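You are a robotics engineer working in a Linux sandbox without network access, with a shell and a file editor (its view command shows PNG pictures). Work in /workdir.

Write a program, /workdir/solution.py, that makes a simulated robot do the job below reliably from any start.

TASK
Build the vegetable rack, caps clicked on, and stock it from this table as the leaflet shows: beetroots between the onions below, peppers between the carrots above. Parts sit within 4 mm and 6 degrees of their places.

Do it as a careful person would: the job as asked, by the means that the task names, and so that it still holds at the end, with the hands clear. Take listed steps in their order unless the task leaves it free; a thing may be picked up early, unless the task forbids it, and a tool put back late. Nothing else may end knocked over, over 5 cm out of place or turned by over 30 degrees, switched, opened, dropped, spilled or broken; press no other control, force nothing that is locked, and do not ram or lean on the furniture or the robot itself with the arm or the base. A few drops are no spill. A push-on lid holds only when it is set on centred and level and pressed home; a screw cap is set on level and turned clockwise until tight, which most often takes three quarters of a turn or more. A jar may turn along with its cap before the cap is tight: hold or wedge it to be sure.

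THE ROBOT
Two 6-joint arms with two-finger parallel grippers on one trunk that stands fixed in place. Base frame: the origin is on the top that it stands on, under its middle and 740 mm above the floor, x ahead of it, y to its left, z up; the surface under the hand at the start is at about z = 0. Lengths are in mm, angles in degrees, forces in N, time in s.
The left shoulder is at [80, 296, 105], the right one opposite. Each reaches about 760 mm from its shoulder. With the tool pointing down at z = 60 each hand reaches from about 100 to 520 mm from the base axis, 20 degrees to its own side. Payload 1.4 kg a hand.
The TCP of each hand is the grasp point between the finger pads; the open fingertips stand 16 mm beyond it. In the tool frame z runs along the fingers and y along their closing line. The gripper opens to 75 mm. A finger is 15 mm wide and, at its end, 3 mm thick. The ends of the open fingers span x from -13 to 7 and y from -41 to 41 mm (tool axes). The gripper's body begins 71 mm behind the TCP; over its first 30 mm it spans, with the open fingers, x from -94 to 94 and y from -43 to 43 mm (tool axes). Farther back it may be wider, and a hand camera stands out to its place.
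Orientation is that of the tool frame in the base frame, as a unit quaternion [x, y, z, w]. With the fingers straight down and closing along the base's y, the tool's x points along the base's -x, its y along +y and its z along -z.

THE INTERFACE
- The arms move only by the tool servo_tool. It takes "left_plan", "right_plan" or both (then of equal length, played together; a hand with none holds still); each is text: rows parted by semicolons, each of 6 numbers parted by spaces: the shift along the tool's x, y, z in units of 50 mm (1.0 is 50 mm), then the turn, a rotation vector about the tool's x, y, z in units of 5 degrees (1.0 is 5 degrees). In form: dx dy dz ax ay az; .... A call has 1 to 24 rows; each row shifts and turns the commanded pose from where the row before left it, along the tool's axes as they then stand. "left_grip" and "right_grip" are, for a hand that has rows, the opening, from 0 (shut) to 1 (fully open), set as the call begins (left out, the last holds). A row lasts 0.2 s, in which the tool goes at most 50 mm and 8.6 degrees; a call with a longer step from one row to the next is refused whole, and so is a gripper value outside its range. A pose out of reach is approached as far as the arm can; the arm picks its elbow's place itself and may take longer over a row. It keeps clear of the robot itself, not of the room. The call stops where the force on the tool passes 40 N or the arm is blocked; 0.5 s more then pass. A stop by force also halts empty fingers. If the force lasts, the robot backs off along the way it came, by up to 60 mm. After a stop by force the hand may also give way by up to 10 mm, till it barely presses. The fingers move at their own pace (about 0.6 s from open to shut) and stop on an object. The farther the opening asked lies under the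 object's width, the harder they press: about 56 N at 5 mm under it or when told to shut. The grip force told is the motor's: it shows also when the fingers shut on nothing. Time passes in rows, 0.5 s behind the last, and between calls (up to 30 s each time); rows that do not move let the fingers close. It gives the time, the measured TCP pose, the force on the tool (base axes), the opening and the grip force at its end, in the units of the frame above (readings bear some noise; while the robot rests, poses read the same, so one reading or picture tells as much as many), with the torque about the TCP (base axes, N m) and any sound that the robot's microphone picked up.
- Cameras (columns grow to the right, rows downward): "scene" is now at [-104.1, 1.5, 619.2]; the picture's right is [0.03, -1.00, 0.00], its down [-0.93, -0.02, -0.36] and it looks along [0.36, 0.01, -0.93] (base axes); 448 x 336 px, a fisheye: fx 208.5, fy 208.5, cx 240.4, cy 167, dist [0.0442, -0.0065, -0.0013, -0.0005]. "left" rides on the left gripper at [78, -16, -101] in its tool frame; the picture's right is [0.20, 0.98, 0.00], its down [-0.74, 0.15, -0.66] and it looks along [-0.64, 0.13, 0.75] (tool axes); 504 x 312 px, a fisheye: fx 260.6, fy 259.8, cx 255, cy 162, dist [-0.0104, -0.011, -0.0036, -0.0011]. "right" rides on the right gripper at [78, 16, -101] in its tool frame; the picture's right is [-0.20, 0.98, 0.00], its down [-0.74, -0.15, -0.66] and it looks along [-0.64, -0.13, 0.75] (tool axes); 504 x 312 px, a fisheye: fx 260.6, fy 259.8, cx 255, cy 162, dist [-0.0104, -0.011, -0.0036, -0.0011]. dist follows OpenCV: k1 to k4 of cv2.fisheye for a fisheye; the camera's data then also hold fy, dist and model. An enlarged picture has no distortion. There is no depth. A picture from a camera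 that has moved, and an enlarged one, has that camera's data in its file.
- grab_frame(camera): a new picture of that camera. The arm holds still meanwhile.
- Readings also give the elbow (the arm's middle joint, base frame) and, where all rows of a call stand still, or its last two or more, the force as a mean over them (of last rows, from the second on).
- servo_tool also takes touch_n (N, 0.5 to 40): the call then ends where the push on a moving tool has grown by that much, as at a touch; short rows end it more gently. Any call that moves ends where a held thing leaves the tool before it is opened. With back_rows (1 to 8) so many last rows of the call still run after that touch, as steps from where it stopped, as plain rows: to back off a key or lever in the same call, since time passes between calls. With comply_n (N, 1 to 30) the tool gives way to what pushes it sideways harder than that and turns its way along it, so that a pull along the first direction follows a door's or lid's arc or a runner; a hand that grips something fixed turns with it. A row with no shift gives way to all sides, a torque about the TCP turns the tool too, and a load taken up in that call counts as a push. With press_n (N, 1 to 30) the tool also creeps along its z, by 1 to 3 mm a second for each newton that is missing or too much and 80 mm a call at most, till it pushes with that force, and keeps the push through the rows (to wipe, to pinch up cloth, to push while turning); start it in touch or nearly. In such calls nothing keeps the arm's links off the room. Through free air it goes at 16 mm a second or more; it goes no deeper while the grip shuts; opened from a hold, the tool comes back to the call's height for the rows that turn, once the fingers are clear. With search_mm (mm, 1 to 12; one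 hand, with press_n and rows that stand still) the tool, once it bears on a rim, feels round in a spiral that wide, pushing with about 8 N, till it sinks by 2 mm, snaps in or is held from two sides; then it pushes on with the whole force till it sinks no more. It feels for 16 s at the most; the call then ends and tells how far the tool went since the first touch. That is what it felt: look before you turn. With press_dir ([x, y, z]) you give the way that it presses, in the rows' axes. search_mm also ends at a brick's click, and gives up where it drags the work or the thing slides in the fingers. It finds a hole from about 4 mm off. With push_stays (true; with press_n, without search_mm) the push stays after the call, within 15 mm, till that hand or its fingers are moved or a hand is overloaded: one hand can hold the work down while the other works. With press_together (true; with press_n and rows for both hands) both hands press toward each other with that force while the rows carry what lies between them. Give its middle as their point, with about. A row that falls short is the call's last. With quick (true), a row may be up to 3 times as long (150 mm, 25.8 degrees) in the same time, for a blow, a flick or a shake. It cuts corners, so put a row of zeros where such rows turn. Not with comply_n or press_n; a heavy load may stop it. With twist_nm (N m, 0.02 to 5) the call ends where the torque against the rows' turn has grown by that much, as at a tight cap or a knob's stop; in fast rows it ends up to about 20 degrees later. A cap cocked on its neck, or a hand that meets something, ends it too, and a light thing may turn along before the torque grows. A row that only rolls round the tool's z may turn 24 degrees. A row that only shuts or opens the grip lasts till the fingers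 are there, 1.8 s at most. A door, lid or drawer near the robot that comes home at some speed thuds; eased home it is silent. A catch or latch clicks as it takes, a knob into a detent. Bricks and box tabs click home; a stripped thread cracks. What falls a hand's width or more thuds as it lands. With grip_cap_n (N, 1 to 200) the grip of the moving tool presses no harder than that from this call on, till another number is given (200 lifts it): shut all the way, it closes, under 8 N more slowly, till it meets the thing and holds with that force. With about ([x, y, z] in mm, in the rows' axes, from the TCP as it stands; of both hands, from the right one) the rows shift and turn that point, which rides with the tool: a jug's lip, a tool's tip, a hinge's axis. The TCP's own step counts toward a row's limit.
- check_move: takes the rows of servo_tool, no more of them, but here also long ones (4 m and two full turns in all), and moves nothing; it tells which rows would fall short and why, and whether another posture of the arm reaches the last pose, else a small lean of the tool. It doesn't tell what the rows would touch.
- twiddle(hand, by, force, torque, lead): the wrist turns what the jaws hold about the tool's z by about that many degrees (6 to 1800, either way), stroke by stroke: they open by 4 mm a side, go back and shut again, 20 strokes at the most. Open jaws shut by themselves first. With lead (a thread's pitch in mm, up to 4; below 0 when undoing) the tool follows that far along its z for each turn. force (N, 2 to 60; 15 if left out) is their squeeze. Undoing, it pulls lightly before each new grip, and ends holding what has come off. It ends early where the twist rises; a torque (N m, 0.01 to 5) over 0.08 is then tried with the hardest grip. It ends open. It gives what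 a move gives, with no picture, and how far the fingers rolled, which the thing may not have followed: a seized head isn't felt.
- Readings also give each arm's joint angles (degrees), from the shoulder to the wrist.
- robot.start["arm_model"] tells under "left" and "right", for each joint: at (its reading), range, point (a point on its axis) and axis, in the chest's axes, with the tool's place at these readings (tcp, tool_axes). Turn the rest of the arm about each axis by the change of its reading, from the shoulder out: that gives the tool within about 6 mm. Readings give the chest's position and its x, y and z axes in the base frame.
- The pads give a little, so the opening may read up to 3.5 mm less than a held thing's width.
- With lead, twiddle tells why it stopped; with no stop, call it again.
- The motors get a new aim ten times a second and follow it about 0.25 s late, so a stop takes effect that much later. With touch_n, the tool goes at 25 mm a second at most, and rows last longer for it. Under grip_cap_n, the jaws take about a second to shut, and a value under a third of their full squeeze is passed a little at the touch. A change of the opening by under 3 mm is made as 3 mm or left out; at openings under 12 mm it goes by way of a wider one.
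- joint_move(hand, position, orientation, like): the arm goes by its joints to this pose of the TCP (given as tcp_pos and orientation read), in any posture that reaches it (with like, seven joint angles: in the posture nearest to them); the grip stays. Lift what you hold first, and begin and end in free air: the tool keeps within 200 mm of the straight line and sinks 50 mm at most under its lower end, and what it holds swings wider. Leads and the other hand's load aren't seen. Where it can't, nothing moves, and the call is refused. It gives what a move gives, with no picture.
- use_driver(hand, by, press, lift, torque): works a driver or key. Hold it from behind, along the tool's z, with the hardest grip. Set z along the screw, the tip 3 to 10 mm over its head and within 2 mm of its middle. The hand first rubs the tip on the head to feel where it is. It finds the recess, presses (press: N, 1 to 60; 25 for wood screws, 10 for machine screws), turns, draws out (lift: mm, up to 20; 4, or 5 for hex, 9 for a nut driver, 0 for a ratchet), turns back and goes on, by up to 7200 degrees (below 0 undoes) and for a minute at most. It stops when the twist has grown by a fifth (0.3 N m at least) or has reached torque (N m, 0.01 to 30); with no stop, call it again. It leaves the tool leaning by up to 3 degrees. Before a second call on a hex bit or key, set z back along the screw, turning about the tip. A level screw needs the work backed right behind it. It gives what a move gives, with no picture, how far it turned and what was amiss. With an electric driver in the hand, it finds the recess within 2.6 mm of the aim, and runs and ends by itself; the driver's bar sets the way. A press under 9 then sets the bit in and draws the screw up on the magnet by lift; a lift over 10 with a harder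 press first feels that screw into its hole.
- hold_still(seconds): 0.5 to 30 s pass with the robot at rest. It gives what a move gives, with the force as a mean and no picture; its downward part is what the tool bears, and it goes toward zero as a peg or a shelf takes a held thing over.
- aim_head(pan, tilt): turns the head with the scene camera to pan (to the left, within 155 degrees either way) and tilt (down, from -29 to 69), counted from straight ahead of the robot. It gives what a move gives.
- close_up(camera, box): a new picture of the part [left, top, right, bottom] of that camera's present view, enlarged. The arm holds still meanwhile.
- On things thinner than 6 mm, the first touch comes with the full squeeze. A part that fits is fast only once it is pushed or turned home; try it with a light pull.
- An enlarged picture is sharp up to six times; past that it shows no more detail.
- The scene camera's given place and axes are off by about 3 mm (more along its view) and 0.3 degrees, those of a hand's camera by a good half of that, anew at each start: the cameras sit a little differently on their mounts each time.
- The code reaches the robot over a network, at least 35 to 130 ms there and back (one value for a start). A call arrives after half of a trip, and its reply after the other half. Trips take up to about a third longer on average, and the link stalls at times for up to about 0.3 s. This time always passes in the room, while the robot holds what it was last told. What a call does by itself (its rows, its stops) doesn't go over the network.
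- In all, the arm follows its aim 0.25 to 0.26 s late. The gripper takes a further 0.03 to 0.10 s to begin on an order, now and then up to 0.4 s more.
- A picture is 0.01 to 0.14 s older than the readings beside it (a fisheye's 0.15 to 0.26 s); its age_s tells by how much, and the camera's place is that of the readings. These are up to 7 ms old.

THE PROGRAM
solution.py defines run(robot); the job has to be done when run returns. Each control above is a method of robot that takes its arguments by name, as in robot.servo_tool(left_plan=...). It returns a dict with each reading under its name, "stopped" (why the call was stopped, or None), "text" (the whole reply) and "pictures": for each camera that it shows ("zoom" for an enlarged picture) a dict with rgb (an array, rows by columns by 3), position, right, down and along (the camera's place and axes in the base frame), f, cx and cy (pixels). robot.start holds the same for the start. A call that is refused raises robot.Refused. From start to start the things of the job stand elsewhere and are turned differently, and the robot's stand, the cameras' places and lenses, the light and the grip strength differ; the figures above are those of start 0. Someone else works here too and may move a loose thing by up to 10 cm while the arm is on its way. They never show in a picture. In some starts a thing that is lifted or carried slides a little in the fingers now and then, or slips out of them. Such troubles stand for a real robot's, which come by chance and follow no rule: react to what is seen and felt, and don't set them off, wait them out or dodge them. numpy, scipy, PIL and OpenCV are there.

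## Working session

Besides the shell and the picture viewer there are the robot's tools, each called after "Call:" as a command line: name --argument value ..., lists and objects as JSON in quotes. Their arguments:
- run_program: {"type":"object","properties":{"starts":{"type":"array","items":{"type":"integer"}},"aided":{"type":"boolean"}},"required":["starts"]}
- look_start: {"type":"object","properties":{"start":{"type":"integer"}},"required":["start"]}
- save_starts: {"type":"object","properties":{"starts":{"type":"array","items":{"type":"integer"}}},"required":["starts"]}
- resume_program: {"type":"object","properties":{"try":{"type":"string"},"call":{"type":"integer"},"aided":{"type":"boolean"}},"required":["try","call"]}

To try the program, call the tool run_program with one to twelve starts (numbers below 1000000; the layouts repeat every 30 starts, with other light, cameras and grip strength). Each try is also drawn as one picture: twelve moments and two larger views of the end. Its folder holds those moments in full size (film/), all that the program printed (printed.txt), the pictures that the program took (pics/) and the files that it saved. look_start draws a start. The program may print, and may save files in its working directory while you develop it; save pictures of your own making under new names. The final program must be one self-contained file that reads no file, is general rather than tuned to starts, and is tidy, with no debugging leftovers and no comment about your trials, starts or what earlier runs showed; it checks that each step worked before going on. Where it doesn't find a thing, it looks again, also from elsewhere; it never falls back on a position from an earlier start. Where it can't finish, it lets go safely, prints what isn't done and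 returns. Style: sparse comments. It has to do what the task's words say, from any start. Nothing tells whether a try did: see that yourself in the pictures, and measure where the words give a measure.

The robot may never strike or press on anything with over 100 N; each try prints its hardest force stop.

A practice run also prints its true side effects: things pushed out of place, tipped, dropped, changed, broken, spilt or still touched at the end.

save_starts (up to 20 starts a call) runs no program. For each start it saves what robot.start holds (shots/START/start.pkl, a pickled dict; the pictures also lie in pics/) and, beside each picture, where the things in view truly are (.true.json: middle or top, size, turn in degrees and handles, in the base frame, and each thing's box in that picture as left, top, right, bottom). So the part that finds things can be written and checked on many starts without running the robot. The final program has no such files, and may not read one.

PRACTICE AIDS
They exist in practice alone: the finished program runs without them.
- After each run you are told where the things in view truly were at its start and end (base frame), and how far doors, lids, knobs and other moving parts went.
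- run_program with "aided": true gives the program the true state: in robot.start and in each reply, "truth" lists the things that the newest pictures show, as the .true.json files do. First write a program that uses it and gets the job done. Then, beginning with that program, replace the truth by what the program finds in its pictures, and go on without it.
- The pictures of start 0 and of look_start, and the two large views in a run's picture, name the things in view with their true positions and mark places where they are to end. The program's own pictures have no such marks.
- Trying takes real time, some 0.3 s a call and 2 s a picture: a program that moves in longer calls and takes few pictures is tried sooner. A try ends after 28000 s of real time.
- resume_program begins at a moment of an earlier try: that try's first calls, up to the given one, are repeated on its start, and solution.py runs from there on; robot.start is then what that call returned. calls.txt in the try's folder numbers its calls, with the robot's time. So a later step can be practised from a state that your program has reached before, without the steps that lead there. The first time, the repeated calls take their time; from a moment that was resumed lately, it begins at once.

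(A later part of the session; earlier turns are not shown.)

View /workdir/tmp/a.png

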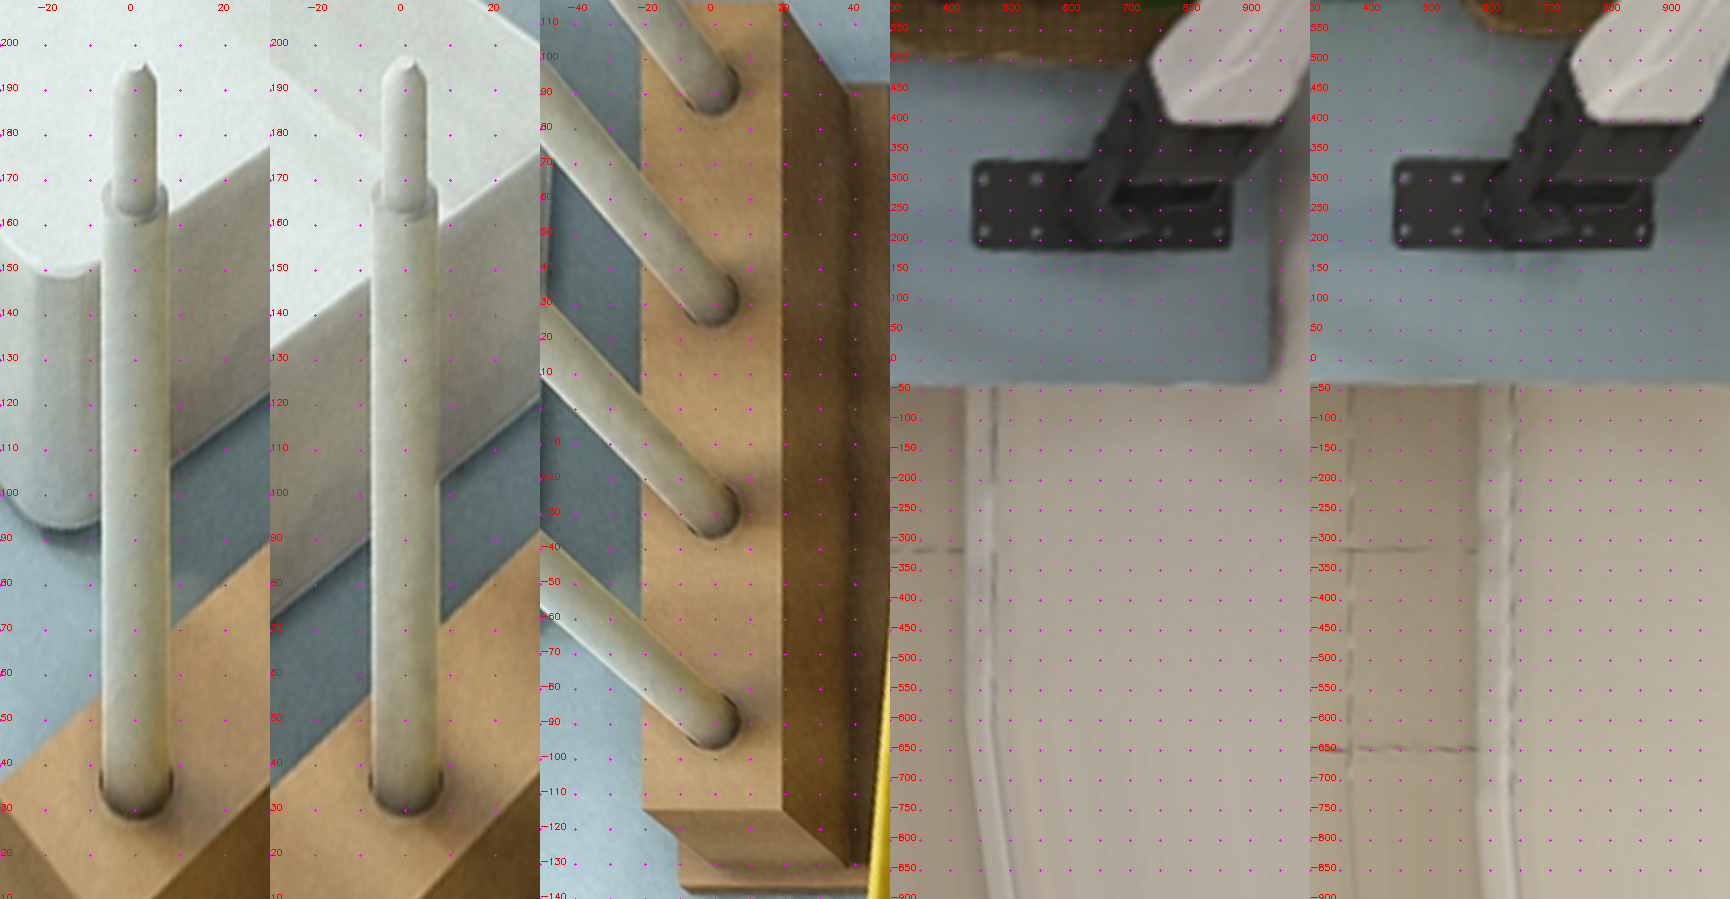

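```bash
cd /workdir; ls; cat dev/lib0.py; cat dev/fit0.py
```

```text
dev
pics
runs
shots
solution.py
start0
tmp
import numpy as np, cv2, pickle
from scipy.spatial.transform import Rotation as Ro
np.set_printoptions(precision=2,suppress=True,linewidth=170)
SIDE={'left':1,'right':-1}
LO=np.array([-148,-88,2,-88,2,-118.]);HI=np.array([173,118,175,88,178,118.])
def rot(ax,deg):
    return Ro.from_rotvec(np.radians(deg)*np.eye(3)['xyz'.index(ax)]).as_matrix()
def pose(R,p):
    T=np.eye(4);T[:3,:3]=R;T[:3,3]=p;return T
R0=np.array([[0,0,1],[0,1,0],[-1,0,0.]])
def fk(h,q,full=False):
    s=SIDE[h]
    R=rot('z',-s*q[0]);p=np.array([60,300*s,105.])+R@[20,0,0];pts=[p]
    R=R@rot('y',q[1]);p=p+R@[0,0,264];pts.append(p)
    R=R@rot('y',q[2]-90);p=p+R@[245,0,60];pts.append(p)
    R=R@rot('y',q[3]);p=p+R@[74,0,0];pts.append(p)
    R=R@rot('z',s*(q[4]-90))@rot('x',-s*q[5]);p=p+R@[166.3,0,-44]
    T=pose(R@R0,p)
    return (T,pts) if full else T
def ik(h,T):
    s=SIDE[h];R=T[:3,:3]@R0.T
    w=T[:3,3]-R@[166.3,0,-44]-[60,300*s,105.]
    az=np.degrees(np.arctan2(w[1],w[0]))
    R=rot('z',-az)@R
    pit,yaw,roll=Ro.from_matrix(R).as_euler('YZX',degrees=True)
    r=np.hypot(w[0],w[1])-20-74*np.cos(np.radians(pit));z=w[2]+74*np.sin(np.radians(pit))
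    L2=np.hypot(245,60);d=np.hypot(r,z)
    c=(264**2+d*d-L2**2)/(2*264*d)
    if abs(c)>1:return None
    q2=np.degrees(np.arctan2(r,z)-np.arccos(c))
    e=np.array([r-264*np.sin(np.radians(q2)),z-264*np.cos(np.radians(q2))])
    fp=np.degrees(np.arctan2(60,245)-np.arctan2(e[1],e[0]))
    return np.array([-s*az,q2,fp-q2+90,pit-fp,90+s*yaw,-s*roll])
def margin(q):
    return -99 if q is None else min((q-LO).min(),(HI-q).min())
def tool(p,az=0,pitch=90,roll=0):
    return pose(rot('z',az)@rot('y',pitch)@rot('x',roll)@R0,p)
def reading(r,h):
    return pose(Ro.from_quat(r[h+'_orientation']).as_matrix(),r[h+'_tcp_pos'])
def joints(r,h):
    return np.delete(np.array(r[h+'_joint angles']),2)
def diff(A,B):
    return np.r_[B[:3,3]-A[:3,3],np.degrees(Ro.from_matrix(B[:3,:3]@A[:3,:3].T).as_rotvec())]
def rowstr(A,B):
    D=np.linalg.inv(A)@B
    v=np.r_[D[:3,3]/50,np.degrees(Ro.from_matrix(D[:3,:3]).as_rotvec())/5]
    return ' '.join('%.5f'%x for x in v)
def proj(p, X):
    X=np.asarray(X,float)-p['position']
    x,y,z=X@np.array(p['right']),X@np.array(p['down']),X@np.array(p['along'])
    if p.get('model')!='fisheye':
        return np.stack([p['cx']+p['f']*x/z,p['cy']+p.get('fy',p['f'])*y/z],-1)
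    r=np.hypot(x,y)+1e-9; th=np.arctan2(r,z); k=p['dist']
    td=th*(1+k[0]*th**2+k[1]*th**4+k[2]*th**6+k[3]*th**8)
    return np.stack([p['cx']+p['f']*td*x/r, p['cy']+p['fy']*td*y/r],-1)
class Bot:
    def __init__(s,robot):
        s.r=robot;s.last=robot.start
        s.cmd={h:reading(s.last,h) for h in SIDE}
    def play(s,h,Ts,**kw):
        for i in range(0,len(Ts),24):
            rows=[];A=s.cmd[h]
            for T in Ts[i:i+24]:
                rows.append(rowstr(A,T));A=T
            s.last=s.r.servo_tool(**{h+'_plan':';'.join(rows)},**kw)
            s.cmd[h]=A
            if s.last['stopped']: print('STOP',s.last['stopped']);break
        return s.last
    def jmove(s,h,T,step=35,**kw):
        a=ik(h,s.cmd[h]);b=ik(h,T)
        assert margin(b)>0,(b,T)
        n=1
        while True:
            Ts=[fk(h,a+(b-a)*i/n) for i in range(n+1)]
            d=np.array([diff(A,B) for A,B in zip(Ts,Ts[1:])])
            if np.linalg.norm(d[:,:3],axis=1).max()<step and np.linalg.norm(d[:,3:],axis=1).max()<8:break
            n+=1
        return s.play(h,Ts[1:]+[Ts[-1]],**kw)
    def line(s,h,T,step=25,**kw):
        A=s.cmd[h];d=diff(A,T)
        n=int(max(np.linalg.norm(d[:3])/step,np.linalg.norm(d[3:])/7))+1
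        Ts=[pose(Ro.from_rotvec(np.radians(d[3:])*i/n).as_matrix()@A[:3,:3],A[:3,3]+d[:3]*i/n) for i in range(1,n+1)]
        return s.play(h,Ts,**kw)
    def rep(s,h,tag=''):
        print(tag,h,'cmd',s.cmd[h][:3,3],'err',diff(s.cmd[h],reading(s.last,h)),'dq',joints(s.last,h)-ik(h,s.cmd[h]),'F',s.last[h+'_ft_force'],'open',s.last[h+'_opening'])
    def zoom(s,cam,pic,X,w):
        u,v=proj(pic,X);H,W=pic['rgb'].shape[:2]
        h=w*H/W
        u=np.clip(u,w,W-w);v=np.clip(v,h,H-h)
        r=s.r.close_up(camera=cam,box=[int(u-w),int(v-h),int(u+w),int(v+h)])
        return r['pictures']['zoom']
    def grab(s,cam):
        s.g=s.r.grab_frame(camera=cam)
        return s.g['pictures'][cam]
import sys;sys.path.insert(0,'/workdir/dev')
from lib0 import *
DIM=dict(A=114.8,B=79.9,rc=18.,zr=59.8,rb=2.1,do=0,zo=59.8,ro=1,a0=107.5,b0=72.7,k=0.099,t=1.85,z1=14.45,z2=47.8,pl=12.55,wl=6.28,ps=11.83,ws=5.7,sx=126.5,sy=50.,gR=11.5,gz=62.,yR=12,yz=62.,yz0=43.8,bias=0.,bias2=0.)
NS=10
def outline(a,b,r,n=7,m=(12,8)):
    pts=[]
    for k,(sx,sy) in enumerate(((1,1),(-1,1),(-1,-1),(1,-1))):
        t=np.radians(90*k+np.linspace(0,90,n))
        arc=np.c_[sx*(a-r)+r*np.cos(t),sy*(b-r)+r*np.sin(t)]
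        nxt=arc[-1]*((-1,1) if k%2==0 else (1,-1))
        pts+=[arc,np.linspace(arc[-1],nxt,m[k%2]+1)[1:-1]]
    return np.vstack(pts)
def at(xy,z): return np.c_[xy,np.full(len(xy),float(z))]
def circle(c,r,z,n=24):
    t=np.arange(n)*2*np.pi/n
    return at(np.c_[c[0]+r*np.cos(t),c[1]+r*np.sin(t)],z)
def basket(kind,D=DIM):
    globals().update({'_'+k:v for k,v in D.items()})
    parts=[];E=[]
    def loop(P,r,tag):
        T=np.roll(P,-1,0)-np.roll(P,1,0)
        E.append(np.c_[P,T,np.full(len(P),r),np.full(len(P),tag)])
    def seg(a,b,n,r,tag):
        P=np.linspace(a,b,2*n+1)[1::2]
        E.append(np.c_[P,np.tile(np.subtract(b,a),(n,1)),np.full(n,r),np.full(n,tag)])
    def wall(z,d): return at(outline(_a0+_k*z+d,_b0+_k*z+d,max(_rc-_A+_a0+_k*z+d,3)),z)
    def band(*rings):
        for i in range(len(rings[0])): parts.append(np.array([r[j] for r in rings for j in (i-1,i)]))
    parts.append(np.vstack([wall(0,0),wall(3,0)]))
    band(wall(0,0),wall(_z1,_t/2),wall(_z1,-_t/2),wall(0,-_t))
    band(wall(_z2,_t/2),wall(_zr,_t/2),wall(_zr,-_t/2),wall(_z2,-_t/2))
    band(*[at(outline(_A+_rb*np.cos(u),_B+_rb*np.cos(u),_rc+_rb*np.cos(u)),_zr+_rb*np.sin(u)) for u in np.arange(8)*np.pi/4])
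    band(*[at(outline(_A+_do+_ro*np.cos(u),_B+_do+_ro*np.cos(u),_rc+_do+_ro*np.cos(u)),_zo+_ro*np.sin(u)) for u in np.arange(8)*np.pi/4])
    rim=at(outline(_A,_B,_rc,7,(30,20)),_zr);loop(rim,_rb,0);loop(rim,-_rb,0)
    for side in range(4):
        R=rot('z',90*side);n,p,w,h0=(15,_pl,_wl,_b0) if side%2==0 else (NS,_ps,_ws,_a0)
        f=lambda x,z,d:R@[x,h0+_k*z+d*_t/2,z]
        c=(np.arange(n)-(n-1)/2)*p
        for x in c:
            for d in (-1,1):
                for e in (-1,1): seg(f(x+e*w/2,_z1+3,d),f(x+e*w/2,_z2-3,d),2,0,1)
                for z in (_z1,_z2): seg(f(x-1,z,d),f(x+1,z,d),1,0,1)
        for x in c[:-1]: parts.append(np.array([f(u,z,d) for u in (x+w/2,x+p-w/2) for z in (_z1,_z2) for d in (-1,1)]))
        n2,p2,w2=(NS,_ps,_ws) if side%2==0 else (15,_pl,_wl)
        h2=_a0 if side%2==0 else _b0
        rings=[]
        for z in (_z1,_z2):
            for d in (-1,1):
                a,b=h2+_k*z+d*_t/2,h0+_k*z+d*_t/2;r=max(_rc-_A+_a0+_k*z+d*_t/2,3)
                u=np.radians(np.linspace(90,180,4))
                xy=np.vstack([[c[0]-w/2,b],np.c_[r-a+r*np.cos(u),b-r+r*np.sin(u)],[-a,(n2-1)/2*p2+w2/2]])
                rings.append(at(xy,z)@R.T)
        for i in range(1,6): parts.append(np.array([r[j] for r in rings for j in (i-1,i)]))
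    R,z0,z1=(_gR,0,_gz) if kind=='green' else (_yR,_yz0,_yz)
    for c in [(x*_sx,y*_sy) for x in (-1,1) for y in (-1,1)]:
        parts.append(np.vstack([circle(c,R,z0),circle(c,R,z1)]))
        s=np.sign(c[0]);parts.append(np.array([(x,c[1]+y,z) for y in (-1.5,1.5) for z in (z0+2,z1-2) for x in (c[0],s*(_a0+_k*z))]))
        loop(circle(c,R,z1,24),0,0);loop(circle(c,R,z0,24),0,0)
        for r in (R,-R): seg((*c,z0+2),(*c,z1-2),int((z1-z0)/6),r,0)
    E=np.vstack(E);E[:,3:6]/=np.linalg.norm(E[:,3:6],axis=1)[:,None]
    return dict(V=np.vstack(parts),cut=np.cumsum([0]+[len(p) for p in parts]),E=E,kind=kind)
def campose(p): return pose(np.c_[p['right'],p['down'],p['along']],p['position'])
def pix(p,X):
    x,y,z=X[...,0],X[...,1],X[...,2]
    if p.get('model')!='fisheye':
        z=np.maximum(z,1);return np.stack([p['cx']+p['f']*x/z,p['cy']+p.get('fy',p['f'])*y/z],-1)
    r=np.hypot(x,y)+1e-9; th=np.minimum(np.arctan2(r,z),1.5); k=p['dist'];t2=th*th
    td=th*(1+t2*(k[0]+t2*(k[1]+t2*(k[2]+t2*k[3]))))/r
    return np.stack([p['cx']+p['f']*td*x, p['cy']+p['fy']*td*y],-1)
def tf(T,P): return P@T[:3,:3].T+T[:3,3]
def render(p,M,T,ss=3):
    H,W=p['rgb'].shape[:2];m=np.zeros((H*ss,W*ss),np.uint8)
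    uv=np.clip((pix(p,tf(T,M['V']))+.5)*ss-.5,-8000,8000);uv=np.round(uv*16).astype(np.int32)
    for a,b in zip(M['cut'],M['cut'][1:]): cv2.fillConvexPoly(m,cv2.convexHull(uv[a:b]),1,8,4)
    return m
def samp(im,uv,interp=cv2.INTER_LINEAR):
    uv=np.asarray(uv,np.float32);s=uv.shape[:-1];uv=uv.reshape(len(uv),-1,2)
    return cv2.remap(im,uv,None,interp,borderMode=cv2.BORDER_REPLICATE).reshape(s+im.shape[2:])
def contour(p,E,T):
    P=tf(T,E[:,:3]);t=E[:,3:6]@T[:3,:3].T
    n=np.cross(t,P);n/=np.linalg.norm(n,axis=1)[:,None]+1e-9
    P=P+n*E[:,6:7];uv=pix(p,P);d=pix(p,P+t)-uv
    nn=np.c_[d[:,1],-d[:,0]];nn/=np.linalg.norm(nn,axis=1)[:,None]+1e-9
    return P,uv,nn
def silhouette(p,M,T,ss=3):
    m=render(p,M,T,ss);P,uv,n=contour(p,M['E'],T);H,W=p['rgb'].shape[:2]
    sc=np.maximum(1,.25*p['f']/np.maximum(P[:,2:],50))
    g=lambda k:samp(m,(uv+k*sc*n+.5)*ss-.5,cv2.INTER_NEAREST).astype(int)
    a,b,a2,b2=g(-.5),g(.5),g(-1.4),g(1.4)
    ok=(a!=b)&(a==a2)&(b==b2)&(uv>3).all(1)&(uv<(W-4,H-4)).all(1)&(P[:,2]>20)
    n=n*np.where(a>b,1,-1)[:,None]
    return np.flatnonzero(ok),uv[ok],n[ok]
def score(rgb,kind):
    c=rgb.astype(np.float32);r,g,b=c[...,0],c[...,1],c[...,2];s=r+g+b+30
    if kind=='green': return np.clip((g-np.maximum(r,b))/s/.12,0,1)
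    if kind=='yellow': return np.clip(np.minimum((g-b)/s/.2,(g/(r+1)-.6)/.1),0,1)*(r>g*.95)
def measure(p,sc,uv,n,rng):
    ts=np.arange(-rng-2,rng+2.01,.5)
    S=samp(sc,uv[:,None]+ts[None,:,None]*n[:,None])
    k=np.r_[np.ones(4),0,-np.ones(4)]/4
    r=cv2.filter2D(S,-1,k[None].astype(np.float32))[:,4:-4];ts=ts[4:-4]
    i=np.argmax(r*(1-.3*np.abs(ts)/rng),1);q=r[np.arange(len(i)),i];e=uv+ts[i,None]*n
    us=np.arange(-2,2.01,.25)
    C=samp(p['f32'],e[:,None]+us[None,:,None]*n[:,None],cv2.INTER_CUBIC)
    C=C-C.mean(-1,keepdims=True)*.7
    d=C[:,:3].mean(1)-C[:,-3:].mean(1)
    g=np.maximum(-np.einsum('ijk,ik->ij',np.diff(C,axis=1),d),0)**2
    off=(g*(us[1:]-.125)).sum(1)/(g.sum(1)+1e-9)
    out=samp(p['f32'],e+2*n).max(-1)
    return e+off[:,None]*n,(q>.45)&(out>p.get('dark',0))
def nudge(T,x):
    return T@pose(Ro.from_rotvec(np.radians(x[3:])).as_matrix(),x[:3])
def coarse(p,M,T,sc,deg=8):
    i,uv,n=silhouette(p,M,T);k=M['E'][i,7]==0
    m=render(p,M,T,1).astype(np.float32);ys,xs=np.nonzero(m[::6,::6]);
    P=contour(p,M['E'][i[k]],T)[0];n=n[k];b=cv2.GaussianBlur(sc,(0,0),1.5);best=(-1e9,)
    for rz in np.arange(-deg,deg+.1,2):
        g=np.arange(-deg,deg+.1,.7);xs=np.array([(a,c,rz) for a in g for c in g])
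        Rs=Ro.from_rotvec(np.radians(xs)).as_matrix()
        u=pix(p,np.einsum('kij,nj->kni',Rs,P))
        s=(samp(b,u-2.5*n)-samp(b,u+2.5*n)).sum(1);j=s.argmax()
        if s[j]>best[0]:best=(s[j],Rs[j])
    return pose(best[1],[0,0,0])@T
def fit(p,M,T,sc,ranges=(8,6,4,3,2,2)):
    p['f32']=p['rgb'].astype(np.float32);T0=T
    for rng in ranges:
        i,uv,n=silhouette(p,M,T)
        if rng>3:k=M['E'][i,7]==0;i,uv,n=i[k],uv[k],n[k]
        e,ok=measure(p,sc,uv,n,rng);i,e,n=i[ok],e[ok],n[ok];E=M['E'][i]
        f=lambda T:((contour(p,E,T)[1]-e)*n).sum(1)
        for it in range(3):
            r=f(T);J=np.stack([(f(nudge(T,d*.01))-r)/.01 for d in np.eye(6)],1)
            w=1/(1+(r/max(.5,rng/4))**2)
            T=nudge(T,-np.linalg.solve(J.T@(J*w[:,None])+np.eye(6)*.05,J.T@(w*r)))
    return T,dict(i=i,e=e,n=n,r=f(T),tot=len(ok),cov=np.linalg.inv(J.T@(J*w[:,None])))
def draw(p,M,T,info=None,s=2):
    im=cv2.resize(p['rgb'][:,:,::-1],None,fx=s,fy=s,interpolation=cv2.INTER_CUBIC)
    i,uv,n=silhouette(p,M,T)
    for u in uv: cv2.circle(im,tuple(np.round(((u+.5)*s-.5)*16).astype(int)),16,(255,0,255),-1,cv2.LINE_AA,4)
    if info:
        for u,r in zip(info['e'],info['r']):
            if abs(r)>.8: cv2.circle(im,tuple(np.round(((u+.5)*s-.5)*16).astype(int)),16,(0,0,255),-1,cv2.LINE_AA,4)
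    return im
```

```bash
cd /workdir; cat dev/e4.py; ls dev tmp runs; cat shots/0/pics/000_scene.true.json | head -c 5000
```

```text
def run(robot):
    b=Bot(robot);OUT=[]
    for h in SIDE:
        b.line(h,tool(b.cmd[h][:3,3]+[0,0,140],0,50))
        b.jmove(h,fk(h,[-10,-30,70,60,90,0]))
    h='right'
    T=tool([230,10,150],50,80);b.jmove(h,T);q0=ik(h,T)
    for k,a in enumerate(list(np.arange(0,2.1,.25))+list(np.arange(1.75,-2.1,-.25))+list(np.arange(-1.75,1.1,.25))):
        b.play(h,[fk(h,q0+a)]);d=ik(h,reading(b.last,h))-q0
        print('%.2f'%a,d-a,b.last[h+'_ft_force'],b.last['clock'])
        if k%4==0:OUT.append((b.grab(h),reading(b.last,h),a))
    for i in range(3):
        b.last=robot.hold_still(seconds=2);print('hold',ik(h,reading(b.last,h))-q0-1)
    for sg in (1,-1):
      for dec in (.8,):
        b.play(h,[fk(h,q0+sg*1.3*(-dec)**(i//2)) for i in range(22)]+[T]*2);print('dither',ik(h,reading(b.last,h))-q0);b.rep(h)
        OUT.append((b.grab(h),reading(b.last,h),0))
    for dp in ([0,0,30],[0,0,2],[0,0,0],[20,0,0]):
        T=tool(np.array([230,10,150])+dp,50,80)
        b.last=robot.joint_move(hand=h,position=list(T[:3,3]),orientation=list(Ro.from_matrix(T[:3,:3]).as_quat()));b.cmd[h]=T;b.rep(h,'jm');print(b.last['clock'])
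        b.play(h,[T]);b.rep(h,'still')
    print(b.last['text'][:900])
    T=tool([140,-120,100],60,90);b.jmove(h,T,right_grip=0);b.rep(h)
    for tn in (3,8):
        b.line(h,tool([140,-120,-10],60,90),step=8,touch_n=tn);b.rep(h,'touch');print(b.last['clock'])
        b.cmd[h]=reading(b.last,h);b.play(h,[b.cmd[h]]);b.rep(h,'still')
        b.line(h,T);b.rep(h,'up')
    b.line(h,tool([140,-120,28],60,90));b.rep(h)
    b.play(h,[b.cmd[h]]*15,press_n=10);b.rep(h,'press');print(b.last['text'][:900])
    b.cmd[h]=reading(b.last,h);b.play(h,[b.cmd[h]]);b.rep(h,'still')
    b.line(h,T);b.rep(h,'up')
    pickle.dump(OUT,open('e4.pkl','wb'))
dev:
e1.py
e2.py
e3.py
e4.py
fit0.py
lib0.py

runs:
002_start1
004_start6
005_start6
006_start6
007_start6
008_start6

tmp:
a.png
b.png
carve.py
f1.py
f2.pkl
f2.py
f3.py
f4.py
g.py
h.py
hull.npy
kin0.py
m0.png
m1.png
m2.png
mm.py
mont.py
o.py
rect.py
t1.py
{"time_s": 0.0, "things": [{"name": "green basket", "centre": [290.0, -85.0, 31.0], "size": [276.0, 161.0, 62.0], "yaw": -92.0, "tilt": 0, "foot_top_z": [0.0, 62.0], "box": [227, 96, 313, 148]}, {"name": "yellow basket", "centre": [326.0, 189.0, 31.0], "size": [277.0, 161.0, 62.0], "yaw": 2.0, "tilt": 0, "foot_top_z": [0.0, 62.0], "box": [161, 77, 214, 147]}, {"name": "rack post", "centre": [225.0, 350.0, 101.0], "size": [15.0, 15.0, 190.0], "yaw": -91.0, "tilt": 0, "foot_top_z": [6.0, 196.0]}, {"name": "rack post", "centre": [285.0, 348.0, 101.0], "size": [15.0, 15.0, 190.0], "yaw": -91.0, "tilt": 0, "foot_top_z": [6.0, 196.0], "box": [135, 103, 150, 125]}, {"name": "rack post", "centre": [345.0, 347.0, 101.0], "size": [15.0, 15.0, 190.0], "yaw": -91.0, "tilt": 0, "foot_top_z": [6.0, 196.0], "box": [137, 85, 154, 111]}, {"name": "rack post", "centre": [405.0, 345.0, 101.0], "size": [15.0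, 15.0, 190.0], "yaw": -91.0, "tilt": 0, "foot_top_z": [6.0, 196.0], "box": [135, 63, 160, 100]}, {"name": "red onion", "centre": [243.0, -306.0, 29.0], "size": [51.0, 50.0, 52.0], "yaw": -94.0, "tilt": 16, "foot_top_z": [-4.0, 62.0], "box": [325, 130, 339, 146]}, {"name": "red onion", "centre": [340.0, -387.0, 29.0], "size": [51.0, 50.0, 52.0], "yaw": 66.0, "tilt": 16, "foot_top_z": [-4.0, 62.0], "box": [340, 110, 354, 124]}, {"name": "red onion", "centre": [328.0, -470.0, 29.0], "size": [51.0, 50.0, 52.0], "yaw": 106.0, "tilt": 16, "foot_top_z": [-4.0, 62.0]}, {"name": "red onion", "centre": [429.0, -401.0, 29.0], "size": [51.0, 50.0, 52.0], "yaw": -174.0, "tilt": 16, "foot_top_z": [-4.0, 62.0], "box": [338, 92, 351, 105]}, {"name": "beetroot", "centre": [237.0, -384.0, 27.0], "size": [45.0, 48.0, 45.0], "yaw": -55.0, "tilt": 0, "foot_top_z": [4.0, 49.0], "box": [344, 134, 354, 146]}, {"name": "beetroot", "centre": [444.0, -317.0, 27.0], "size": [45.0, 48.0, 45.0], "yaw": 145.0, "tilt": 0, "foot_top_z": [4.0, 49.0], "box": [319, 88, 332, 100]}, {"name": "green pepper", "centre": [228.0, -470.0, 42.0], "size": [51.0, 52.0, 77.0], "yaw": -15.0, "tilt": 3, "foot_top_z": [2.0, 82.0], "box": [372, 137, 381, 151]}, {"name": "green pepper", "centre": [344.0, -310.0, 42.0], "size": [51.0, 52.0, 77.0], "yaw": 25.0, "tilt": 3, "foot_top_z": [2.0, 82.0], "box": [321, 104, 338, 122]}, {"name": "carrot", "centre": [419.0, -58.0, 14.0], "size": [150.0, 31.0, 31.0], "yaw": -90.0, "tilt": 9, "foot_top_z": [-5.0, 33.0], "box": [239, 91, 280, 98]}, {"name": "carrot", "centre": [479.0, -50.0, 14.0], "size": [150.0, 31.0, 31.0], "yaw": 87.0, "tilt": 9, "foot_top_z": [-5.0, 33.0], "box": [239, 81, 279, 89]}]}
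```

Call:
look_start --start 6

```text
clock: 0.0
left_tcp_pos: [396.6, 295.3, 113.3]
left_orientation: [-0.001, 1.0, -0.004, -0.01]
left_ft_force: [-0.1, -0.6, -0.4]
left_moment: [-0.01, 0.01, 0.04]
left_opening: 75.0
left_grasp_force: 0.0
left_joint angles: [0.5, 25.3, 0.0, 76.3, 79.4, 89.5, 0.6]
left_elbow: [193.1, 299.0, 344.0]
right_tcp_pos: [397.8, -296.2, 119.4]
right_orientation: [-0.01, 1.0, 0.005, -0.014]
right_ft_force: [-0.2, -0.3, -1.0]
right_moment: [0.01, 0.0, -0.01]
right_opening: 75.0
right_grasp_force: 0.0
right_joint angles: [0.5, 26.2, 0.0, 73.8, 81.6, 89.4, -0.6]
right_elbow: [197.1, -298.9, 342.1]
chest position: [-0.1, -0.1, 104.9]
chest axes: [[1.0, 0.0, 0.0], [0.0, 1.0, 0.0], [0.0, 0.0, 1.0]]
head pan, tilt: [0.8, 60.7]
pictures: runs/009_start6/pics/000_scene.png, runs/009_start6/pics/000_right.png, runs/009_start6/pics/000_left.png
```

View /workdir/start0/pics/000_scene.png

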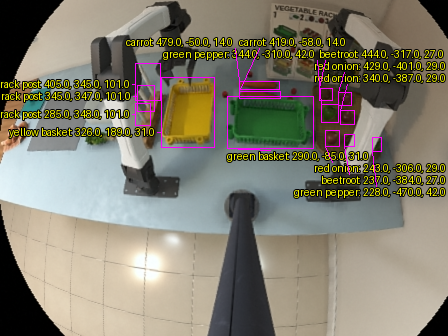

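```bash
cd /workdir; cat dev/e2.py; cat dev/e3.py; cat tmp/mm.py; ls runs/006_start6 runs/006_start6/pics | head -50; cat runs/008_start6/printed.txt | tail -60 | cut -c1-260
```

```text
LOG=[]
def snap(b,h,zooms=(),scene=None):
    p=b.grab(h);rec=dict(h=h,r={k:v for k,v in b.g.items() if k!='pictures'},last={k:v for k,v in b.last.items() if k!='pictures'},cmd=b.cmd[h].copy(),pic=p,z=[])
    for X,w in zooms: rec['z'].append(b.zoom(h,p,X,w))
    if scene is not None:
        rec['s']=b.zoom('scene',scene,(b.cmd[h]@[0,0,-70,1])[:3],70)
    LOG.append(rec)
def run(robot):
    b=Bot(robot)
    for h in SIDE:
        b.line(h,tool(b.cmd[h][:3,3]+[0,0,140],0,50))
        b.jmove(h,fk(h,[-35,-30,70,60,90,0]))
    robot.aim_head(pan=0,tilt=55)
    p=b.grab('scene')
    S=[p]
    for X,w in (((259,55,30),44),((259,-30,30),36),((259,140,30),36),((283,299,30),44),((200,299,30),30),((370,299,30),30),((300,450,100),36),((420,450,100),36),((560,-200,120),34)):
        S.append(b.zoom('scene',p,X,w))
    h='right';G=np.array([259,55,40.])
    def view(h,tgt,az,pitch,d,roll=0):
        T=tool([0,0,0],az,pitch,roll)
        c=T[:3,:3]@[78,0,-101];a=T[:3,:3]@[-0.8*0.64,0,0.86]
        T[:3,3]=tgt-d*a/np.linalg.norm(a)-c
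        return T
    for az,pitch,d,roll in ((60,70,280,0),(60,85,240,0),(30,80,250,0),(90,80,250,0),(60,60,330,0),(60,60,300,70),(60,60,300,-70),(0,85,240,0),(120,60,280,-100),(45,70,260,30),(60,70,280,0)):
        T=view(h,G,az,pitch,d,roll);q=ik(h,T);print(az,pitch,d,roll,T[:3,3],q)
        if margin(q)<1 or T[2,3]<100:continue
        b.jmove(h,T);b.rep(h);snap(b,h,[(G+[50,-127,20],42),(G+[-50,-127,20],42)] if len(LOG)<2 else [],p)
    b.jmove(h,tool([400,-120,200],20,60));snap(b,h,[((560,-110,160),90),((560,-220,80),90),((560,-220,160),90),((560,-110,80),90)])
    b.jmove(h,fk(h,[-35,-30,70,60,90,0]))
    h='left'
    for az,pitch,d,roll in ((-50,70,280,0),(-50,85,240,0),(-20,80,250,0),(-80,80,250,0),(-50,60,330,0),(-50,60,300,70),(-50,60,300,-70),(-45,70,260,-30)):
        T=view(h,G,az,pitch,d,roll);q=ik(h,T);print(az,pitch,d,roll,T[:3,3],q)
        if margin(q)<1 or T[2,3]<100:continue
        b.jmove(h,T);b.rep(h);snap(b,h,[],p)
    b.jmove(h,tool([330,299,170],0,85));snap(b,h,[((410,250,60),42),((410,350,60),42)],p)
    b.jmove(h,tool([330,299,170],20,60));snap(b,h,[((448,456,180),42),((388,453,180),42)],p)
    b.jmove(h,tool([330,299,150],20,75));snap(b,h,[((448,456,40),60)],p)
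    pickle.dump((S,LOG),open('e2.pkl','wb'))
def run(robot):
    b=Bot(robot)
    for h in SIDE:
        b.line(h,tool(b.cmd[h][:3,3]+[0,0,140],0,50))
        b.jmove(h,fk(h,[-10,-30,70,60,90,0]))
    robot.aim_head(pan=0,tilt=45)
    p=b.grab('scene');OUT=[]
    h='right'
    for az,pitch,roll,g in ((90,0,-50,1),(90,0,40,1),(90,0,40,0.2),(90,0,-50,0.2)):
        T=tool([200,60,400],az,pitch,roll);print(ik(h,T))
        b.jmove(h,T,right_grip=g);b.play(h,[T]*3)
        OUT.append((b.zoom('scene',p,(T@[-20,0,-80,1])[:3],100),reading(b.last,h),b.last['right_opening'],b.grab(h)))
    b.jmove(h,tool([380,-130,160],0,70),right_grip=1)
    p=b.grab(h)
    for X in ((565,-95,165),(545,-240,60),(565,-165,165),(545,-165,60)):
        OUT.append(b.zoom(h,p,X,50))
    b.jmove(h,tool([380,-60,200],0,60,0))
    p=b.grab(h)
    for X in ((565,-95,165),(565,-165,165)):
        OUT.append(b.zoom(h,p,X,60))
    pickle.dump(OUT,open('e3.pkl','wb'))
import sys,cv2,numpy as np
out=sys.argv[1];cols=int(sys.argv[2]);sc=float(sys.argv[3])
ims=[cv2.imread(f) for f in sys.argv[4:]]
ims=[cv2.resize(i,None,fx=sc,fy=sc,interpolation=cv2.INTER_CUBIC if sc>1 else cv2.INTER_AREA) for i in ims]
H=max(i.shape[0] for i in ims);W=max(i.shape[1] for i in ims)
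rows=(len(ims)+cols-1)//cols
M=np.zeros((rows*H,cols*W,3),np.uint8)
for k,(i,f) in enumerate(zip(ims,sys.argv[4:])):
    cv2.putText(i,f.split('/')[-1][:-4],(3,12),0,0.4,(255,0,255),1)
    M[k//cols*H:k//cols*H+i.shape[0],k%cols*W:k%cols*W+i.shape[1]]=i
cv2.imwrite(out,M)
runs/006_start6:
calls.txt
e2.pkl
film
film.png
pics
printed.txt
solution.py

runs/006_start6/pics:
000_left.json
000_left.png
000_right.json
000_right.png
000_scene.json
000_scene.png
007_scene.json
007_scene.png
008_zoom.json
008_zoom.png
009_zoom.json
009_zoom.png
010_zoom.json
010_zoom.png
011_zoom.json
011_zoom.png
012_zoom.json
012_zoom.png
013_zoom.json
013_zoom.png
014_zoom.json
014_zoom.png
015_zoom.json
015_zoom.png
016_zoom.json
016_zoom.png
018_right.json
018_right.png
020_zoom.json
020_zoom.png
021_zoom.json
021_zoom.png
022_zoom.json
022_zoom.png
024_right.json
024_right.png
025_zoom.json
025_zoom.png
026_zoom.json
026_zoom.png
left_tcp_pos: [286.7, 342.3, 473.0]
left_orientation: [-0.071, 0.764, 0.054, 0.639]
left_ft_force: [0.3, 0.4, -0.4]
left_mean force: [0.19, -0.55, 0.58]
left_moment: [-0.09, 0.03, 0.06]
left_opening: 75.0
left_grasp_force: 0.0
left_joint angles: [-11.8, -29.9, 0.0, 70.5, 59.7, 88.4, 0.1]
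left_elbow: [-48.9, 277.0, 333.9]
right_tcp_pos: [248.2, 9.0, 152.6]
right_orientation: [-0.419, 0.904, 0.035, 0.082]
right_ft_force: [-3.3, -4.4, -2.4]
right_mean force: [-3.14, -4.21, -2.64]
right_moment: [0.02, -0.05, -0.03]
right_opening: 75.0
right_grasp_force: 0.0
right_joint angles: [58.4, 20.9, 0.0, 72.5, 76.4, 91.8, 8.5]
right_elbow: [120.2, -203.1, 352.1]
right joints allow a turn about the tool's z of: [110.0, -130.0]
chest position: [-0.1, -0.1, 104.9]
chest axes: [[1.0, 0.0, 0.0], [0.0, 1.0, 0.0], [0.0, 0.0, 1.0]]
head pan, tilt: [0.8, 60.7]
 right cmd [ 140. -120.  100.] err [ 0.7  -0.6   1.3  -0.51 -0.03 -0.51] dq [-0.14  0.33 -0.53  0.6   0.3   0.46] F [1.4, 2.4, 1.4] open 0.0
STOP stopped in row 6 (right hand): the force on the tool changed by as much as was asked; the commanded pose now lies on the row's line, as far along as the tool got
touch right cmd [ 140. -120.  -10.] err [ 0.   -1.6  70.9  -0.45 -0.13 -0.41] dq [  0.06  -7.16 -10.8   18.17   0.4    0.36] F [-0.3, 0.4, -0.1] open 0.0
70.9
still right cmd [ 140.  -121.6   60.9] err [-0.1  -0.1   0.1   0.06 -0.1   0.16] dq [ 0.09 -0.14  0.05  0.03 -0.01 -0.12] F [0.7, -0.8, -1.5] open 0.0
up right cmd [ 140. -120.  100.] err [ 1.1   0.4  -0.7  -0.45 -0.13 -0.25] dq [-0.04  0.53 -0.23  0.    0.2   0.06] F [0.2, -0.6, -2.3] open 0.0
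STOP stopped in row 12 (right hand): the force on the tool changed by as much as was asked; the commanded pose now lies on the row's line, as far along as the tool got
touch right cmd [ 140. -120.  -10.] err [ 0.4   0.2  30.2   0.17 -0.3  -0.1 ] dq [ 0.06 -3.86 -4.1   7.67  0.2   0.16] F [-0.4, 0.0, 1.0] open 0.0
77.1
still right cmd [ 140.4 -119.8   20.2] err [0.  0.1 0.  0.  0.  0. ] dq [ 0.01  0.02 -0.07  0.03  0.    0.01] F [-0.1, -1.0, 0.5] open 0.0
up right cmd [ 140. -120.  100.] err [ 0.9  -0.4  -4.6  -0.21  0.14  0.26] dq [-0.24  0.43  0.77 -0.9   0.   -0.44] F [-0.8, -0.2, -2.8] open 0.0
 right cmd [ 140. -120.   28.] err [ 1.1   2.8   4.    0.74 -0.37  0.26] dq [ 0.16 -0.6  -0.54  0.24  0.   -0.14] F [-0.6, 1.4, 2.4] open 0.0
press right cmd [ 140. -120.   28.] err [ 1.3   3.1  -8.7   1.05 -0.45  0.26] dq [ 0.06  0.5   1.56 -3.16  0.   -0.14] F [-1.7, -1.0, 12.7] open 0.0
clock: 84.0
left_tcp_pos: [287.6, 342.3, 472.2]
left_orientation: [-0.07, 0.765, 0.053, 0.638]
left_ft_force: [0.5, 0.2, 1.0]
left_mean force: [0.22, 0.23, 1.6]
left_moment: [-0.02, 0.01, 0.0]
left_opening: 75.0
left_grasp_force: 0.0
left_joint angles: [-11.9, -29.9, 0.0, 70.6, 59.7, 88.2, 0.1]
left_elbow: [-49.0, 276.9, 334.2]
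right_tcp_pos: [141.3, -116.9, 19.3]
right_orientation: [-0.502, 0.865, 0.006, 0.008]
right_ft_force: [-1.7, -1.0, 12.7]
right_mean force: [-0.67, -0.24, 9.78]
right_moment: [0.67, -0.65, -0.05]
right_opening: 0.0
right_grasp_force: 44.9
right_joint angles: [65.0, -1.8, 0.0, 131.1, 49.6, 90.0, 4.8]
right_elbow: [65.0, -289.0, 369.1]
right joints allow a turn about the tool's z of: [120.0, -130.0]
chest position: [-0.1, -0.1, 104.9]
chest axes: [[1.0, 0.0, 0.0001], [0.0, 1.0, 0.0], [-0.0001, 0.0, 1.0]]
head pan, tilt: [0.8, 60.7]
still right cmd [ 141.3 -116.9   19.3] err [0. 0. 0. 0. 0. 0.] dq [ 0.01  0.02  0.05 -0.03  0.04  0.07] F [-1.9, -0.2, 12.9] open 0.0
up right cmd [ 140. -120.  100.] err [  0.    -2.6  -16.3   -1.27   0.59   0.16] dq [-0.24  1.33  2.87 -2.8   0.   -0.44] F [-1.9, -2.8, -3.1] open 0.0
```

```bash
cd /workdir; P=runs/006_start6/pics; ls $P/*.png | wc -l; python3 tmp/mm.py tmp/a.png 4 0.9 $P/007_scene.png $P/008_zoom.png $P/011_zoom.png $P/014_zoom.png $P/015_zoom.png $P/016_zoom.png $(ls $P/*_zoom.png | tail -6)
```

```text
69
```

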